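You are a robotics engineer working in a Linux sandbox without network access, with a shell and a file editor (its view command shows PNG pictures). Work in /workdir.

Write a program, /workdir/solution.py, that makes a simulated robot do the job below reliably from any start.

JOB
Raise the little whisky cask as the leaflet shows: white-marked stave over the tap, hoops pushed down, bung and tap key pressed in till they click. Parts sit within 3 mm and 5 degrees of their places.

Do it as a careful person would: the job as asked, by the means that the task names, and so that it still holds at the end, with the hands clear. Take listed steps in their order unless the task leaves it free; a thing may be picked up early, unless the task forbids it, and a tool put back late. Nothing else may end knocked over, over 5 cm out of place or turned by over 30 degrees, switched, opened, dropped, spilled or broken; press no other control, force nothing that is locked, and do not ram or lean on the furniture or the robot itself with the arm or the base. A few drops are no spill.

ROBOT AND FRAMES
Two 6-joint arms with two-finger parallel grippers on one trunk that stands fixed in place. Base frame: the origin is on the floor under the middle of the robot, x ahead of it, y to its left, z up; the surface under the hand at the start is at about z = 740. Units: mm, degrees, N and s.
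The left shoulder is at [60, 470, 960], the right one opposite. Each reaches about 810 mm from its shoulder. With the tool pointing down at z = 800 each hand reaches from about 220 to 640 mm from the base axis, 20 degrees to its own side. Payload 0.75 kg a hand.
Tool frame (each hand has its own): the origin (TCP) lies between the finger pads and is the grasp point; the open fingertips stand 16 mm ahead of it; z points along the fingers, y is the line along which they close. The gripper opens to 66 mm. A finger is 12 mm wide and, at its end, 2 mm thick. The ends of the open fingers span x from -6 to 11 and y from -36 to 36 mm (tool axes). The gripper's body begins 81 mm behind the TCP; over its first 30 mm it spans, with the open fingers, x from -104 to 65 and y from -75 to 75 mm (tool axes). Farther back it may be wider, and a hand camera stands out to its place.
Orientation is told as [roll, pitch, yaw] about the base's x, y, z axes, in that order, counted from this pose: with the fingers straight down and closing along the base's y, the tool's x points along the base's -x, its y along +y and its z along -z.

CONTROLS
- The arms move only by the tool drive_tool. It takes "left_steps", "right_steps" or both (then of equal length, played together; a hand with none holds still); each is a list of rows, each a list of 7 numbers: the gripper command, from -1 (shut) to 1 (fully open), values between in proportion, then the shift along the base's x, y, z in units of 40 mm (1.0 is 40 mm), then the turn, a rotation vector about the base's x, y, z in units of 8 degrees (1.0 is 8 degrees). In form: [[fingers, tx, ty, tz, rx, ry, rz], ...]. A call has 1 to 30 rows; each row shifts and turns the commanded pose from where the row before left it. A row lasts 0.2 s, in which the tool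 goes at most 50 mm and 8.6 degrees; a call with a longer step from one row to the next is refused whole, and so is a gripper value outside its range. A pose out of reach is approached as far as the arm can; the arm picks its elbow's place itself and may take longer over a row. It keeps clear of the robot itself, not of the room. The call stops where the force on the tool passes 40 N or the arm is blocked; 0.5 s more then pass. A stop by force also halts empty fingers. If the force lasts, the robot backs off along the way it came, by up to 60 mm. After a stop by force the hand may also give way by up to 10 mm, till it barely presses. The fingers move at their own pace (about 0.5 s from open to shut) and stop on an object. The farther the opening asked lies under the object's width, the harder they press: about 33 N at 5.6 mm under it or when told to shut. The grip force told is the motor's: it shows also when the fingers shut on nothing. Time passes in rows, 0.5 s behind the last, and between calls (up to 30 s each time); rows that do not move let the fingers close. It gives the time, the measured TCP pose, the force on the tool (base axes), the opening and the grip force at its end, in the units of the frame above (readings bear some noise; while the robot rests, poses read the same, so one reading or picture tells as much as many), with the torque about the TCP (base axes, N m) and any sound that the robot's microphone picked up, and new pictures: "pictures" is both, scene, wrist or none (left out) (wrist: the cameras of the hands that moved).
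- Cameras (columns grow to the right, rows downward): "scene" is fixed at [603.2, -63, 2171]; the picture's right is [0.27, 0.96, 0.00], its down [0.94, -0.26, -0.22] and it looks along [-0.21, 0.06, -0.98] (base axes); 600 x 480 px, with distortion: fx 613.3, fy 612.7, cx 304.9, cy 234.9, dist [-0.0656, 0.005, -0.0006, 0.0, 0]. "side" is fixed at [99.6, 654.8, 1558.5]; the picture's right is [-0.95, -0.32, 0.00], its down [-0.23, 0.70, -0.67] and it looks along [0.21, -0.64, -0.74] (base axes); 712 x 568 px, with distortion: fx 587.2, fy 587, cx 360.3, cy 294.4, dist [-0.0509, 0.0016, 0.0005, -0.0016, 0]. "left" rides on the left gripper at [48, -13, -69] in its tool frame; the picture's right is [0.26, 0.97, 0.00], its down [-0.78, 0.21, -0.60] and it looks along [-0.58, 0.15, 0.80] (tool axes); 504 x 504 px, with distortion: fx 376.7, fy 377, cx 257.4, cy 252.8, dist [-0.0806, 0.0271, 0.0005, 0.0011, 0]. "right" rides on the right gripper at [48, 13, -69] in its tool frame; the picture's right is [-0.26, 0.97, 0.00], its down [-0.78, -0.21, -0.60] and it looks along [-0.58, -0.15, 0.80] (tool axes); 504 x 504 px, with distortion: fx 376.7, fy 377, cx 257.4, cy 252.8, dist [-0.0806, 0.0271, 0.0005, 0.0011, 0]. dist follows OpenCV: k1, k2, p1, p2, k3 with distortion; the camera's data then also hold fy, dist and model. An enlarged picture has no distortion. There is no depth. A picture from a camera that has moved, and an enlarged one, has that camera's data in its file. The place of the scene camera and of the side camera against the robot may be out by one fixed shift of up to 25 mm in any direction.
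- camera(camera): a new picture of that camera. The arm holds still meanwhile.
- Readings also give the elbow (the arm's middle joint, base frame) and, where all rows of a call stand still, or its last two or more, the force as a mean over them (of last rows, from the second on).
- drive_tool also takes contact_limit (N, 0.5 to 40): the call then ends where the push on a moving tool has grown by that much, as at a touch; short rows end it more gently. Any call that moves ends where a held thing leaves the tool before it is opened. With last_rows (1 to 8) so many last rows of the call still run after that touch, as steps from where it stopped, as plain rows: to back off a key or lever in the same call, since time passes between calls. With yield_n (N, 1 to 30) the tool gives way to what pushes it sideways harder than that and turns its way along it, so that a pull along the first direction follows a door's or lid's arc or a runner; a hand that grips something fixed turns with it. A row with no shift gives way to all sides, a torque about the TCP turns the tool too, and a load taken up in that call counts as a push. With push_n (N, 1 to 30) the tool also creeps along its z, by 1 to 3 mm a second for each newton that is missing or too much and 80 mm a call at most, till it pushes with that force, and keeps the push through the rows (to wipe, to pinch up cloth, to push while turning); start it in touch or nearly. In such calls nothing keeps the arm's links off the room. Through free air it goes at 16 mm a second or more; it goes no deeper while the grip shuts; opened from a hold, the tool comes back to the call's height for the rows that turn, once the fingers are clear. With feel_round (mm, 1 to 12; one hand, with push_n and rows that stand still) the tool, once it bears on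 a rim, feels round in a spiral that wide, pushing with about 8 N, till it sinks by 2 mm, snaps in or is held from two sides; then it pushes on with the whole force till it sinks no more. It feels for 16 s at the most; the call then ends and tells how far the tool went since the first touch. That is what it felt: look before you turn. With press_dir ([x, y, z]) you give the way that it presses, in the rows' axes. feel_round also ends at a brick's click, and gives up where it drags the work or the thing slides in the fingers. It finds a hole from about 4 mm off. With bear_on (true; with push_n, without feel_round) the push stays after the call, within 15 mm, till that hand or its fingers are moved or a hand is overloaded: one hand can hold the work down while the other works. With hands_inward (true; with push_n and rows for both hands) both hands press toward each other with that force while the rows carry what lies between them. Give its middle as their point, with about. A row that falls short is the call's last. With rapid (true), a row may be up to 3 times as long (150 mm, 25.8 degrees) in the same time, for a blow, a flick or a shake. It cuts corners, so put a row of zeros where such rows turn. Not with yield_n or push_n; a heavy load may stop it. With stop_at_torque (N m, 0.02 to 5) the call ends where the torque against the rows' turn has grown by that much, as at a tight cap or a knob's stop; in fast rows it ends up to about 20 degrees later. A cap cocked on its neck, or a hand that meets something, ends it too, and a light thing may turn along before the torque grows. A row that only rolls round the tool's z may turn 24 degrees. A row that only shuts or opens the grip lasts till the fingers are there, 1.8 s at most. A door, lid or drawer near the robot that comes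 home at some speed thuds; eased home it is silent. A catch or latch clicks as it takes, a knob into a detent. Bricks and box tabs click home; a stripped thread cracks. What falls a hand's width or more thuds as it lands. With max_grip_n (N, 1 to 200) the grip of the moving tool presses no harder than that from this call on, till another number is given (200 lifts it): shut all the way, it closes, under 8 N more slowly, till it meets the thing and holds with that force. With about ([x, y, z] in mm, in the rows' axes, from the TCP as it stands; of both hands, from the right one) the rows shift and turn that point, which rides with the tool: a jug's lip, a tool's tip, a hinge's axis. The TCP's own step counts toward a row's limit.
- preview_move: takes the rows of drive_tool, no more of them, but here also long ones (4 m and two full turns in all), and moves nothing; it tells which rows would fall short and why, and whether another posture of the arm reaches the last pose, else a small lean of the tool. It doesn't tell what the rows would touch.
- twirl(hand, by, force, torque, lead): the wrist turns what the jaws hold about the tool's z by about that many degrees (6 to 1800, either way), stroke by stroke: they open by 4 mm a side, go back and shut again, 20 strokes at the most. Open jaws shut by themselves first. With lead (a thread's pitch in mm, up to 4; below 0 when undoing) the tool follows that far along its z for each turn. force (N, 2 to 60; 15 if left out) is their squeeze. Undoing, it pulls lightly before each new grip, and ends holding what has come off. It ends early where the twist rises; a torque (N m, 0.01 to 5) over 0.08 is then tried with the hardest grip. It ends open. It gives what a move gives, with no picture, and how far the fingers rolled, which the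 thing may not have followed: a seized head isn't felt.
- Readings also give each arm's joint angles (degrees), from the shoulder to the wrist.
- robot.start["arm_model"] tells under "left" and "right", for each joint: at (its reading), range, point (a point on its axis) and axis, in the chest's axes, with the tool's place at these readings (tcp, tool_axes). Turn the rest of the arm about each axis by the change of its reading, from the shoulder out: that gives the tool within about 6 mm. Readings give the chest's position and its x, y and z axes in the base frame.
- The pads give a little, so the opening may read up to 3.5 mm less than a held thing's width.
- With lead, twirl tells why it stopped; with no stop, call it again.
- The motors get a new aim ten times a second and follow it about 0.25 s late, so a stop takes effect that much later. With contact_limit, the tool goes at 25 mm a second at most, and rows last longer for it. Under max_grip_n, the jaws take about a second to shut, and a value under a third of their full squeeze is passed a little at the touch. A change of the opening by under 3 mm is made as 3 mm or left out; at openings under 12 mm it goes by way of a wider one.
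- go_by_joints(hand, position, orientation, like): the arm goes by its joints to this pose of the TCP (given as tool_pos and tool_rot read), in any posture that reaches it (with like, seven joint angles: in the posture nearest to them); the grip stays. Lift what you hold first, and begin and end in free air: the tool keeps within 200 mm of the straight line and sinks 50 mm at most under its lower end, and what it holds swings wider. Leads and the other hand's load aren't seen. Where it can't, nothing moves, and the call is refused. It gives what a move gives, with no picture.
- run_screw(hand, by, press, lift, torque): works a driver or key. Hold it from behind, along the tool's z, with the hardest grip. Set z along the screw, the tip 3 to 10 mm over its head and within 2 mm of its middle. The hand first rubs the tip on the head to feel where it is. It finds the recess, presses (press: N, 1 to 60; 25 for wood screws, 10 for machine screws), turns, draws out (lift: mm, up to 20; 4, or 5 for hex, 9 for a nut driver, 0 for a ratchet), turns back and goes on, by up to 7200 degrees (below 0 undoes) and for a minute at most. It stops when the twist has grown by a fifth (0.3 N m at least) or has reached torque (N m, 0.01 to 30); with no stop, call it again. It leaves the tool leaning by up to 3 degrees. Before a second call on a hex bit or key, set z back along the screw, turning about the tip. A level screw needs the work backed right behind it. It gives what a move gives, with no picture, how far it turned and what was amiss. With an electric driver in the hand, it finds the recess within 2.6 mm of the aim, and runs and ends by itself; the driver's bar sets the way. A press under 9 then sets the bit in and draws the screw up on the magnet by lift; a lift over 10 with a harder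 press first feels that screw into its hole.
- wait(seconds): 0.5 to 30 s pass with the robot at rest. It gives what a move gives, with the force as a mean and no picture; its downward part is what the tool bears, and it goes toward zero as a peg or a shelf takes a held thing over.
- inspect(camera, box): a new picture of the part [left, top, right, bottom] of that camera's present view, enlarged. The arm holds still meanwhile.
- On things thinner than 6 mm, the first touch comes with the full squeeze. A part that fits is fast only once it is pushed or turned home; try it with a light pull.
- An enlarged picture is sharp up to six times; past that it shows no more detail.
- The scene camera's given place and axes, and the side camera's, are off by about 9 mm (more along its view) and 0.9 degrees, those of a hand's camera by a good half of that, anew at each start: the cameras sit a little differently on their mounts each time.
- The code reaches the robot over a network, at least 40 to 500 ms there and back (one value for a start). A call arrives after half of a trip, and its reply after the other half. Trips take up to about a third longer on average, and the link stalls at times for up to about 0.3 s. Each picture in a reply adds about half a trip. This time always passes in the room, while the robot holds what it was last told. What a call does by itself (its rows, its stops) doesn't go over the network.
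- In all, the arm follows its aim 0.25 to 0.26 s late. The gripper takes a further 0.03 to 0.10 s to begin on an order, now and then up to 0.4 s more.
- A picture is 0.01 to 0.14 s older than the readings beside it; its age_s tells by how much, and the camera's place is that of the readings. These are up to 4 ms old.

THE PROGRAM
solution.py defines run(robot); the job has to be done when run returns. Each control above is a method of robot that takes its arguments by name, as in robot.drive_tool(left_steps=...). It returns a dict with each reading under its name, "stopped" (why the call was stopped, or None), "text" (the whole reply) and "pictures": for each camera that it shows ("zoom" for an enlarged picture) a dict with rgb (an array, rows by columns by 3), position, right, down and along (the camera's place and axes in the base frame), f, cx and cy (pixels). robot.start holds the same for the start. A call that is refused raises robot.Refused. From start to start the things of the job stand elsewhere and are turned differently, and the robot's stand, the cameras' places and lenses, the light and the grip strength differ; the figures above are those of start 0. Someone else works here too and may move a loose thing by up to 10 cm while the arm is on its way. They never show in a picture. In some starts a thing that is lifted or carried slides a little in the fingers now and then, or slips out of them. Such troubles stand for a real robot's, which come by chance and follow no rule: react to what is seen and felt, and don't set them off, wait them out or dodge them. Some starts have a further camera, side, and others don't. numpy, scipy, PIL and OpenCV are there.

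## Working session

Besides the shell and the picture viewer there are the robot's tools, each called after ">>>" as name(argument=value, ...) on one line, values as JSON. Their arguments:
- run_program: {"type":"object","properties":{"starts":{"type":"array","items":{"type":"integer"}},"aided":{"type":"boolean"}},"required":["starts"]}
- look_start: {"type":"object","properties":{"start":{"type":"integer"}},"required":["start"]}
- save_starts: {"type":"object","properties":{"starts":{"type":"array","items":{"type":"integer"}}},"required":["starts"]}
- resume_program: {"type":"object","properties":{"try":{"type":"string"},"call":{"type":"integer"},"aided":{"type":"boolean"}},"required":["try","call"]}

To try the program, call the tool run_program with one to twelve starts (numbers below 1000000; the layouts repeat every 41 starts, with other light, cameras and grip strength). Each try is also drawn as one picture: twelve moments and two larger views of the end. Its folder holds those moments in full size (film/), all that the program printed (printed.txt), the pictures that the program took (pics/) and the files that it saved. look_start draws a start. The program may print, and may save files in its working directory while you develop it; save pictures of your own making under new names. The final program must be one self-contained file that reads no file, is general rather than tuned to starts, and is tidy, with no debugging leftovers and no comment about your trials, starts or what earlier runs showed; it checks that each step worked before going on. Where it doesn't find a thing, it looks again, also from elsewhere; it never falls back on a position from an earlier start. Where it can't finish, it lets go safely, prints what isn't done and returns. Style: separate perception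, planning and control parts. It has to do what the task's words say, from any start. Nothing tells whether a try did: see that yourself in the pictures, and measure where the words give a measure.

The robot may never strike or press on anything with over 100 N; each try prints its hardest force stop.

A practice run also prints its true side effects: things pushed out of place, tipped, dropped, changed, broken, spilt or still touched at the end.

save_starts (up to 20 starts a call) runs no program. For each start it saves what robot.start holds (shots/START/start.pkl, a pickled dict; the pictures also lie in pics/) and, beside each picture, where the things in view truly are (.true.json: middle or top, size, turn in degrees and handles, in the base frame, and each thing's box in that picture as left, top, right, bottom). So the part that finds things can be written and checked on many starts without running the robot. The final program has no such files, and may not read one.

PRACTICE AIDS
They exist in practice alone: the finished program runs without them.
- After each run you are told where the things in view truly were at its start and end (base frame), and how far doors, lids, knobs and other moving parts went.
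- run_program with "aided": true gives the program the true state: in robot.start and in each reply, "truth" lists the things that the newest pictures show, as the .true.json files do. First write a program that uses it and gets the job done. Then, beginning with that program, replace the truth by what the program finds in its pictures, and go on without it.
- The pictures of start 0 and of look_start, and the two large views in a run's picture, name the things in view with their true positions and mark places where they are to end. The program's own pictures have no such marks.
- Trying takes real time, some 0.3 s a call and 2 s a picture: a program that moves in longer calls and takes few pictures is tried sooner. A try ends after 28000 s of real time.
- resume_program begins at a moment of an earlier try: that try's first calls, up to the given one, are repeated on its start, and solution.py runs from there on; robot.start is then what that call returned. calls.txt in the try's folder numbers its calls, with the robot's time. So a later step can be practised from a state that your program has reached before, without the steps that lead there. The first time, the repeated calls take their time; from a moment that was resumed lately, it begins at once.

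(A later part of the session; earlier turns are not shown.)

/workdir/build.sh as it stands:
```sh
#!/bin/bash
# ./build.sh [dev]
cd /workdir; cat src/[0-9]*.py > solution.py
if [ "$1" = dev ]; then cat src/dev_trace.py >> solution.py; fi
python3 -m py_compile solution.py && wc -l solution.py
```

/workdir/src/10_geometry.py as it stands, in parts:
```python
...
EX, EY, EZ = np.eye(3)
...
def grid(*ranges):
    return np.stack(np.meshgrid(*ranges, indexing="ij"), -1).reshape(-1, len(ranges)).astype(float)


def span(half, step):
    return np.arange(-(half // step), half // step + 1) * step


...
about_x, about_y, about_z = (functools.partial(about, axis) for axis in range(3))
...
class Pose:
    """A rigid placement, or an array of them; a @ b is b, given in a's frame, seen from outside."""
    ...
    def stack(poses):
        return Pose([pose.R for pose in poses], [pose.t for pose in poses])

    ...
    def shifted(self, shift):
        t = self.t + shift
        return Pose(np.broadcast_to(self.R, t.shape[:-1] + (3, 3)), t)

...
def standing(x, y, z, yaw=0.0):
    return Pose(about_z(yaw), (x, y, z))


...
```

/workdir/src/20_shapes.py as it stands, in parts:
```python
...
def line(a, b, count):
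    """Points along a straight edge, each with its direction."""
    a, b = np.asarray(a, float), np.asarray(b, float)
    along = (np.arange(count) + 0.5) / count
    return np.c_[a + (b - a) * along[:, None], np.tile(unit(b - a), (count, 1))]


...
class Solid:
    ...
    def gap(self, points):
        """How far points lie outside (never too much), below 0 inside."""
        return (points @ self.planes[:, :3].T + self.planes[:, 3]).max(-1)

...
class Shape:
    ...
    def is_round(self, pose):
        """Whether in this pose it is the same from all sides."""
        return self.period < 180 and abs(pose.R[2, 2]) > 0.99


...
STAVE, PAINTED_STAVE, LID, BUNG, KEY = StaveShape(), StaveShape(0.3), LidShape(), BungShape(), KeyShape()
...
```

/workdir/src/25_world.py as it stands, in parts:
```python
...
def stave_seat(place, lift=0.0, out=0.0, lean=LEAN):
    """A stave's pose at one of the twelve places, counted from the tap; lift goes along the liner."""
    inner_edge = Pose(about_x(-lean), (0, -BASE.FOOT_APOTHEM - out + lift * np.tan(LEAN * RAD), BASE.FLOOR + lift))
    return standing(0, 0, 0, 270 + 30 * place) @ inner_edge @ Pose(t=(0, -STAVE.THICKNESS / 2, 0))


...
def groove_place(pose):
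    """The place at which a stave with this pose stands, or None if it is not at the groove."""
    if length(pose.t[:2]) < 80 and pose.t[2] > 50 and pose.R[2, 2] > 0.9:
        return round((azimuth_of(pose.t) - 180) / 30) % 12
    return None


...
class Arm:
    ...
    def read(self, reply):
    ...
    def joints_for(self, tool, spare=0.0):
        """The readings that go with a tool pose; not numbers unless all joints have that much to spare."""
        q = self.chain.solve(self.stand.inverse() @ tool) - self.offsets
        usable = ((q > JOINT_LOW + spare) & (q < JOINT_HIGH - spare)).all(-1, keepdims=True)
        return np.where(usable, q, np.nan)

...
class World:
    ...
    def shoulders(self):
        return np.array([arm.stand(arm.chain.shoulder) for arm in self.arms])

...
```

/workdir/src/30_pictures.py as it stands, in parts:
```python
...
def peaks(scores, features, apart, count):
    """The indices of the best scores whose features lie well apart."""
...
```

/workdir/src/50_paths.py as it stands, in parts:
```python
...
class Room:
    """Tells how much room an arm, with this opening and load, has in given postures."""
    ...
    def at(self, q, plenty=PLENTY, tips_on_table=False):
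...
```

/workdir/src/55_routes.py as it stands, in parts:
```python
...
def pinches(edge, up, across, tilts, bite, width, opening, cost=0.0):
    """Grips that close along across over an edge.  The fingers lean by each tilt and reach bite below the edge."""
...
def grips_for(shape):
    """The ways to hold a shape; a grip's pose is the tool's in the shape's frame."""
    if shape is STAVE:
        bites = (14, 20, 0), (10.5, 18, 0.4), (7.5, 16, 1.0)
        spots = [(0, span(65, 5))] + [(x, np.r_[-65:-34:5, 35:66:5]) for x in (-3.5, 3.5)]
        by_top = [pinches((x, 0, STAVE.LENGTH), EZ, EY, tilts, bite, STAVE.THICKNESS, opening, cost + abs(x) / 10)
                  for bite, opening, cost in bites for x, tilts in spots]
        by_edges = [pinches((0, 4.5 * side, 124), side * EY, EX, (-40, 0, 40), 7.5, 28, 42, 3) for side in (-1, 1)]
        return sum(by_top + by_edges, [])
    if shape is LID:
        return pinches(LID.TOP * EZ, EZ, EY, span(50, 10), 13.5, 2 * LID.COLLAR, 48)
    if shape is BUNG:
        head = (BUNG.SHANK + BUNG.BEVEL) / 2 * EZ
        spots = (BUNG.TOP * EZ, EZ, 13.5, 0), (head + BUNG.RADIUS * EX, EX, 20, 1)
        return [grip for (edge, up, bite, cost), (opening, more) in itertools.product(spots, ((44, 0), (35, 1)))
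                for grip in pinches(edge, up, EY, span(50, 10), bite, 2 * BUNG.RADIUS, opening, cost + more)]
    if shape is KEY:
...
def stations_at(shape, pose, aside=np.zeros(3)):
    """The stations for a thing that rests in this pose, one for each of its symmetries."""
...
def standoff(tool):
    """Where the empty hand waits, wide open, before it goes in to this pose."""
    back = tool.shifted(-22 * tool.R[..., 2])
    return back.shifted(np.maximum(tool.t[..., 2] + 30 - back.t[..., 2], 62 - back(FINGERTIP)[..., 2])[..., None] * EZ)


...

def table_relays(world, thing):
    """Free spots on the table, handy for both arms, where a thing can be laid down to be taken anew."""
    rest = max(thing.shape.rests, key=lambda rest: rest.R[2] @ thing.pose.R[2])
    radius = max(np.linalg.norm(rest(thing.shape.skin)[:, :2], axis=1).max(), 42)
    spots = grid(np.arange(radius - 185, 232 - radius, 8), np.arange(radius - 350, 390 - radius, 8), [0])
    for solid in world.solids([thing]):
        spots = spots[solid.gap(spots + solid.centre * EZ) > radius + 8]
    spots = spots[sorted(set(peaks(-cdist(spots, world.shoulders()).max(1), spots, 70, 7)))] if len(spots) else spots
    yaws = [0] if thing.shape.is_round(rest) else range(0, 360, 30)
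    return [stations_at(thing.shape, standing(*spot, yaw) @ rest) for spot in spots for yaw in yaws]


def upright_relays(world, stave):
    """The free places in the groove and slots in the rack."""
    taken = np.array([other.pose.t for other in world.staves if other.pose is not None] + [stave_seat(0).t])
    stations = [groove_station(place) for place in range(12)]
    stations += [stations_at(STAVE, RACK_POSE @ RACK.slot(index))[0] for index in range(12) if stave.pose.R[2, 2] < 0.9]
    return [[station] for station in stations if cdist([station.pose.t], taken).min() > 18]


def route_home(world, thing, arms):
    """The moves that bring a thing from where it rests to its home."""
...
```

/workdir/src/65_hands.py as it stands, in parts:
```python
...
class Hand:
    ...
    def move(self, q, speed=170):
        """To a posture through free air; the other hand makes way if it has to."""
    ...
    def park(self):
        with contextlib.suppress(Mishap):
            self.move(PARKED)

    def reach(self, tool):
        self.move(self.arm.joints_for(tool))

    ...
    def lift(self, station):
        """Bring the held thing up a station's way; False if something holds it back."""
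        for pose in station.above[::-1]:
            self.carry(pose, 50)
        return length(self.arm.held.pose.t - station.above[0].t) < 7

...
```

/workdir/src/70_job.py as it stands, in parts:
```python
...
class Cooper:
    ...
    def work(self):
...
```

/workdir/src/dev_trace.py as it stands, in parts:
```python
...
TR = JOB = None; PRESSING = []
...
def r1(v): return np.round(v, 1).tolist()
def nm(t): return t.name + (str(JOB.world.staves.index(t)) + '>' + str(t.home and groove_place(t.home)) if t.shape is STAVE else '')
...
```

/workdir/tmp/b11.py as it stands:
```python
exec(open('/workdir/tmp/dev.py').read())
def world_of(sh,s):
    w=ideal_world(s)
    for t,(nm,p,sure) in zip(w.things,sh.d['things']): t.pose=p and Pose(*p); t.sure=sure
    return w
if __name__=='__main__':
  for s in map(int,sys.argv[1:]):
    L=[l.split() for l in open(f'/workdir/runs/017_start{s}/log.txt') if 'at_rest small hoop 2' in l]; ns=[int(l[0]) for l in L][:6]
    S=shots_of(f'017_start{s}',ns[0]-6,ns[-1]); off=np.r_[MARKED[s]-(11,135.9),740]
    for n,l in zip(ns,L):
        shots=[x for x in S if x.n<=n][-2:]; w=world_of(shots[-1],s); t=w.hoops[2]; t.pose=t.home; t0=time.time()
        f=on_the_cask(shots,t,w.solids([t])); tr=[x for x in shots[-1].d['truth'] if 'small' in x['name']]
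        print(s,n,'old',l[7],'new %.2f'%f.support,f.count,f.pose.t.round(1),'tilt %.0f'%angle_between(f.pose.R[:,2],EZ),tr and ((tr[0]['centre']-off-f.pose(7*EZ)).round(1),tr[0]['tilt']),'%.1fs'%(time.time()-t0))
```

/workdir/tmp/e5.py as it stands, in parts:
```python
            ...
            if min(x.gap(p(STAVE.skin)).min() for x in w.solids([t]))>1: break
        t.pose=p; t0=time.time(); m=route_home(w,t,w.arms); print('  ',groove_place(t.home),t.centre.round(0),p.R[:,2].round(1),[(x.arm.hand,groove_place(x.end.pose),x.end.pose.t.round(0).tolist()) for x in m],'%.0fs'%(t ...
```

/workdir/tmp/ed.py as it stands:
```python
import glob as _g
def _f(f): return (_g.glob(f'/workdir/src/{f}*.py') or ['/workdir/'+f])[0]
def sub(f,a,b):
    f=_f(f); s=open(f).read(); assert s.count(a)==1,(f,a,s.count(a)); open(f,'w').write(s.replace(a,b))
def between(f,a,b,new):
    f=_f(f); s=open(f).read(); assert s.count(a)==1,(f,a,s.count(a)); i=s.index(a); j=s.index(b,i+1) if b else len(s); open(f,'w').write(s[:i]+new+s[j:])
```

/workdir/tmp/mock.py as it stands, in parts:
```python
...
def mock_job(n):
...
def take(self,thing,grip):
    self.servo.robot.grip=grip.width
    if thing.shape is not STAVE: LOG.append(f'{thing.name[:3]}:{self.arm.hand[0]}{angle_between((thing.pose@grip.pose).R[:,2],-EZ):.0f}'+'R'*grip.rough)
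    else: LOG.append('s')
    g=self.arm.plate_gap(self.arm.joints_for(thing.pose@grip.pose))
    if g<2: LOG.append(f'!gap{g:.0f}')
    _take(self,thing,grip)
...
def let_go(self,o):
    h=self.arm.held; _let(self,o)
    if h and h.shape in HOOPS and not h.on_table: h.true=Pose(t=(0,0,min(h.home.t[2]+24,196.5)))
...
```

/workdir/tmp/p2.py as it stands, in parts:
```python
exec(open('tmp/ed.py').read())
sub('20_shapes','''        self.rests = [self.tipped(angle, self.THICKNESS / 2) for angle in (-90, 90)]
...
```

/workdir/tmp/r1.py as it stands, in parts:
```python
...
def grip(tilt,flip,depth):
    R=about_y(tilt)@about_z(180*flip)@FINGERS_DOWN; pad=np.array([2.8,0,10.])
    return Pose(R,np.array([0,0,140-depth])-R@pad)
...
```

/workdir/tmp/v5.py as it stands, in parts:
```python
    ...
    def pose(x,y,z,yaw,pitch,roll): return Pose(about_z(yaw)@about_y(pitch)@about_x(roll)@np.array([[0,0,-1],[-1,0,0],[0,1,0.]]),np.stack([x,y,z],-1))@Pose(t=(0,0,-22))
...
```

```bash
cd /workdir && cat > tmp/p3.py <<'E'
exec(open('tmp/ed.py').read())
sub('55_routes','''        by_edges = [pinches((0, 4.5 * side, 124), side * EY, EX, (-40, 0, 40), 7.5, 28, 42, 3) for side in (-1, 1)]
''','''        by_edges = [pinches((0, 4.5 * side, z), side * EY, EX, span(40, 20), 7.5, width, width + 14, cost)
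                    for side in (-1, 1) for z, width, cost in ((124, 28, 3), (95, 29, 3), (45, 31, 4))]
''')
between('55_routes','def table_relays(','def upright_relays','''def table_relays(world, thing):
    """Free spots on the table, handy for both arms, where a thing can be laid down to be taken anew."""
    shape, solids = thing.shape, world.solids([thing])
    rest = max(shape.rests, key=lambda rest: rest.R[2] @ thing.pose.R[2])
    radius = max(np.linalg.norm(shape.skin[:, :2], axis=1).max(), 42)
    spots = grid(np.arange(radius - 185, 232 - radius, 8), np.arange(radius - 350, 390 - radius, 8), [0])
    for solid in solids:
        spots = spots[solid.gap(spots + solid.centre * EZ) > radius + 8]
    spots = spots[sorted(set(peaks(-cdist(spots, world.shoulders()).max(1), spots, 70, 7)))] if len(spots) else spots
    poses = [standing(*spot, yaw) @ rest for spot in spots for yaw in range(0, 360, 360 if shape.is_round(rest) else 30)]
    return [stations_at(shape, pose) for pose in poses if all(solid.gap(pose(shape.skin)).min() > 4 for solid in solids)]


''')
E
python3 tmp/p3.py; sed -i 's/\[-12:\])).tolist()/[-60:])).size/' tmp/e5.py; timeout 550 python3 tmp/e5.py | cut -c1-210 | sed 's/, /,/g; s/\.0//g'
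```

```text
026_start54 [511 231]
   10 [-154.   72.    4.] [ 1.  -0.1  0. ] [('left',None,[-73,-52,4]),('left',None,[11,321,5]),('left',10,[-31,53,63])] 1s rel [(-140,-50),(0,-130)] [5,0]
   3 [  17. -171.    4.] [-0.1 -1.   0. ] [('right',None,[-73,-52,4]),('left',None,[11,321,5]),('left',3,[-0,-61,63])] 1s rel [(-140,-50),(0,-130)] [0,7]
   4 [152. -67.   4.] [0.4 0.9 0. ] [] 1s rel [(-140,-50),(0,-130)] [0,0]
   9 [161.  95.   4.] [0.7 0.7 0. ] [] 1s rel [(-140,-50),(0,-130)] [0,0]
   0 [-181.  -33.    5.] [ 1.  -0.1  0. ] [('left',None,[-82,71,4]),('left',None,[11,173,5]),('left',0,[-61,0,63])] 1s rel [(-140,-50),(0,-130)] [11,5]
   9 [-49. 164.   4.] [0.2 1.  0. ] [] 1s rel [(-140,-50),(0,-130)] [0,0]
   3 [   5. -181.    5.] [ 0.3 -1.   0. ] [('right',None,[-73,-52,4]),('left',None,[11,173,5]),('left',3,[-0,-61,63])] 1s rel [(-140,-50),(0,-130)] [0,4]
026_start56 [461 180]
   6 [163.  23.   4.] [0.4 0.9 0. ] [] 1s rel [(-140,-40),(120,-50)] [0,0]
   1 [-162. -117.    4.] [-0.6 -0.8  0. ] [('right',None,[-82,-79,4]),('left',None,[11,321,5]),('left',1,[-53,-31,63])] 1s rel [(-140,-40),(120,-50)] [2,2]
   1 [-172.   17.    5.] [-1.   0.1  0. ] [('left',None,[-143,-34,4]),('left',None,[75,247,5]),('left',1,[-53,-31,63])] 1s rel [(-140,-40),(120,-50)] [6,5]
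   3 [  45. -119.    5.] [-0.7 -0.7  0. ] [('right',None,[-82,-79,4]),('left',None,[11,136,5]),('left',3,[-0,-61,63])] 1s rel [(-140,-40),(120,-50)] [0,2]
   1 [-124.  -89.    5.] [-0.9  0.3  0. ] [('left',None,[11,136,5]),('left',1,[-53,-31,63])] 1s rel [(-140,-40),(120,-50)] [8,12]
   4 [  94. -144.    5.] [-0.2  1.   0. ] [] 1s rel [(-140,-40),(120,-50)] [0,6]
   7 [118.  73.   4.] [ 0.9 -0.4  0. ] [] 1s rel [(-140,-40),(120,-50)] [0,0]
026_start57 [461 230]
   4 [  64. -179.    4.] [ 0.4 -0.9  0. ] [('right',None,[-108,17,4]),('left',None,[75,284,5]),('left',4,[31,-53,63])] 1s rel [(-140,-40),(60,-190),(120,-80)] [0,10]
   4 [  49. -150.    5.] [ 0.9 -0.4  0. ] [] 1s rel [(-140,-40),(60,-120),(120,-80),(140,-10)] [0,0]
   9 [141. 128.   4.] [-0.3 -1.   0. ] [('left',None,[-178,-105,4]),('right',None,[4,-223,4]),('right',None,[-82,-79,4]),('left',None,[75,321,5]),('left',9,[0,61
   2 [  16. -174.    4.] [-0.4  0.9  0. ] [('right',None,[-108,17,4]),('left',None,[75,321,5]),('left',2,[-31,-53,63])] 1s rel [(-140,-40),(60,-190),(120,-80)] [0,8]
   3 [  66. -179.    5.] [0.9 0.5 0. ] [('right',None,[4,-223,4]),('right',None,[-82,-79,4]),('left',None,[11,136,5]),('left',3,[-0,-61,63])] 1s rel [(-140,-40),(60,
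   4 [118. -65.   5.] [-1.  -0.2  0. ] [] 1s rel [(-140,-40),(60,-120),(120,-80),(140,-10)] [0,0]
   9 [127. 129.   5.] [-0.2 -1.   0. ] [('left',None,[-108,17,4]),('left',None,[11,136,5]),('left',9,[0,61,63])] 1s rel [(-140,-40),(60,-120),(120,-80),(140,-10)] [3,0]
```

```bash
cd /workdir && sed -n 70,100p tmp/mock.py | cut -c1-240; sed -i "s/else: LOG.append('s')/else: LOG.append('s' if grip.width<10 else '!edges')/" tmp/mock.py; (timeout 560 python3 tmp/mock.py -r 0 1 2 3 4 5 6 7 8 > tmp/m1.txt 2>&1 &  timeout 560 python3 tmp/mock.py -r 9 10 11 12 13 14 15 16 17 > tmp/m2.txt 2>&1; wait); cat tmp/m1.txt tmp/m2.txt | cut -c1-130
```

```text
_let=Hand.let_go
def let_go(self,o):
    h=self.arm.held; _let(self,o)
    if h and h.shape in HOOPS and not h.on_table: h.true=Pose(t=(0,0,min(h.home.t[2]+24,196.5)))
Hand.let_go=let_go
def _press(self,force,point,depth): self.line(self.arm.tool.shifted(-min(depth-5,12)*EZ),30); self.world.clicked=self.arm.held in (self.world.bung,self.world.key)
Servo.press=_press
if __name__=='__main__':
    import faulthandler,traceback; faulthandler.dump_traceback_later(3000,exit=True)
    skip='-s' in sys.argv
    for n in [int(a) for a in sys.argv[1:] if a[0]!='-']:
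        t=time.time(); robot,job=mock_job(n); LOG.clear()
        try:
            for name,step in job.to_do:
                if skip and 'staves' in name:
                    for k,st in enumerate(job.world.staves): st.home=st.pose=stave_seat(k); st.sure=False
                else: step()
                LOG.append(f'[{robot.t:.0f}/{time.time()-t:.0f}]')
        except Mishap as e: print('MISHAP',e,[f.name for f in traceback.extract_tb(e.__traceback__)][1:])
        print(n,'sim',round(robot.t),'cpu',round(time.time()-t),'staves',LOG.count('s'),*[x for x in LOG if '-v' in sys.argv or x[0] not in '[p' and x!='s'],flush=True)
0 sim 1374 cpu 49 staves 14 lar:r11 med:r11 sma:l11 lid:l20 bun:r20 bun:r20 tap:r38 tap:l15
1 sim 1425 cpu 59 staves 14 lar:r11 med:r11 sma:l11 lid:l20 bun:r20 bun:r20 tap:r0 tap:r38 tap:l15
2 sim 1384 cpu 60 staves 14 lar:r11 med:r11 sma:l11 lid:l20 bun:r20 bun:r20 tap:r0 tap:r38 tap:l15
3 sim 1451 cpu 67 staves 14 lar:r11 med:r11 sma:l11 lid:l20 bun:r20 bun:r20 tap:r0 tap:r38 tap:l15
4 sim 1337 cpu 51 staves 14 lar:r11 med:r11 sma:l11 lid:l20 bun:r20 bun:r20 tap:r38 tap:l15
5 sim 1394 cpu 53 staves 14 lar:r11 med:r11 sma:l11 lid:l20 bun:r20 bun:r20 tap:r38 tap:l15
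6 sim 1462 cpu 60 staves 14 lar:r11 med:r21 sma:l11 lid:l30 bun:r20 bun:r20 tap:r0 tap:r38 tap:l15
7 sim 1381 cpu 53 staves 14 lar:r11 med:r11 sma:l11 lid:l20 bun:r20 bun:r20 tap:r38 tap:l15
8 sim 1393 cpu 55 staves 14 lar:r11 med:r11 sma:l11 lid:l20 bun:r20 bun:r20 tap:r38 tap:l15
9 sim 1410 cpu 56 staves 14 lar:r11 med:r11 sma:l11 lid:l20 bun:r20 bun:r20 tap:r0 tap:r38 tap:l15
10 sim 1409 cpu 58 staves 14 lar:r11 med:r11 sma:l11 lid:l20 bun:r20 bun:r20 tap:r0 tap:r38 tap:l15
11 sim 1359 cpu 55 staves 14 lar:r11 med:r11 sma:l11 lid:l20 bun:r20 bun:r20 tap:r38 tap:l15
12 sim 1342 cpu 56 staves 14 lar:r11 med:r11 sma:l11 lid:l20 bun:r20 bun:r20 tap:r38 tap:l15
13 sim 1392 cpu 55 staves 14 lar:r11 med:r11 sma:l11 lid:l20 bun:r20 bun:r20 tap:r38 tap:l15
14 sim 1355 cpu 52 staves 14 lar:r11 med:r11 sma:l11 lid:l20 bun:l20 bun:l20 tap:r38 tap:l15
15 sim 1313 cpu 51 staves 14 lar:r11 med:r11 sma:l11 lid:l20 bun:r20 bun:r20 tap:r47 tap:l15
16 sim 1355 cpu 51 staves 14 lar:r11 med:r21 sma:l11 lid:l20 bun:r20 bun:r20 tap:r38 tap:l15
17 sim 1552 cpu 68 staves 14 lar:r11 med:r11 sma:l11 lid:l20 bun:r20 bun:r20 tap:r45R tap:r0 tap:r38 tap:l15
```

```bash
cd /workdir && cat > src/dev_extra.py <<'E'
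def topple(job):
    w = job.world; rng = np.random.default_rng(int(TR.start['left_tool_pos'][1] * 10) % 1000)
    t = [t for t in w.staves if groove_place(t.home) == (2, 3, 4)[rng.integers(3)]] or [t for t in w.staves if groove_place(t.home) == 3]
    t = t[0]; move = route_home(w, t, w.arms[1:])[0]; hand = job.hands[move.arm]; sol = w.solids([t])
    for _ in range(6000):
        foot = standing(rng.uniform(-170, 120), rng.uniform(-280, 60), 4, rng.uniform(0, 360))
        flat = foot @ Pose(about_x(90)); lean = foot @ Pose(about_x(28))
        if flat(STAVE.skin)[:, 0].min() < -180 or min(x.gap(flat(STAVE.skin)).min() for x in sol) < 10 or min(x.gap(lean(STAVE.skin)).min() for x in sol) < 10: continue
        q = move.arm.joints_for(Pose.stack([lean @ move.grip.pose, (lean @ move.grip.pose).shifted(70 * EZ), standoff(lean @ move.grip.pose)]), 5)
        if np.isfinite(q).all() and Room(move.arm, sol, 66).at(q).min() > 15: break
    else: return note('NO TOPPLE')
    hand.partner.park(); hand.take(t, move.grip); hand.lift(move.start)
    hand.reach((lean @ move.grip.pose).shifted(70 * EZ)); hand.servo.line(lean @ move.grip.pose, 40); hand.let_go(66)
    t.pose = t.home; note('TOPPLED', nm(t), r1(flat(70 * EZ)))
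def dev_work(job):
    if int(TR.start['left_tool_pos'][0] * 10) % 5 < 3: job.to_do.insert(3, ('toppling', functools.partial(topple, job)))
    job.work()
E
cat > tmp/e7.py <<'E'
import sys; sys.argv=['x','-r']; __name__='m'
exec(open('/workdir/tmp/mock.py').read()); exec(open('/workdir/src/dev_extra.py').read())
note=print; nm=lambda t:t.name; r1=lambda v:np.round(v,1)
for n in (0,1,2,20,21):
    robot,job=mock_job(n); TR=robot; job.to_do[0][1](); job.to_do[1][1]()
    for k,st in enumerate(job.world.staves): st.home=st.pose=stave_seat(k); st.sure=False
    topple(job)
E
timeout 400 python3 tmp/e7.py && ./build.sh dev
```

```text
TOPPLED stave [  26. -196.    4.]
TOPPLED stave [-132.7 -347.6    4. ]
TOPPLED stave [-139.1  -29.5    4. ]
TOPPLED stave [-148.3 -133.     4. ]
TOPPLED stave [  40.9 -204.7    4. ]
2717 solution.py
```

```bash
cd /workdir && sed -i 's/if flat(STAVE.skin)\[:, 0\].min() < -180 or/if flat(STAVE.skin)[:, 0].min() < -180 or flat(STAVE.skin)[:, 1].min() < -300 or/' src/dev_extra.py
```

```text
(no output)
```

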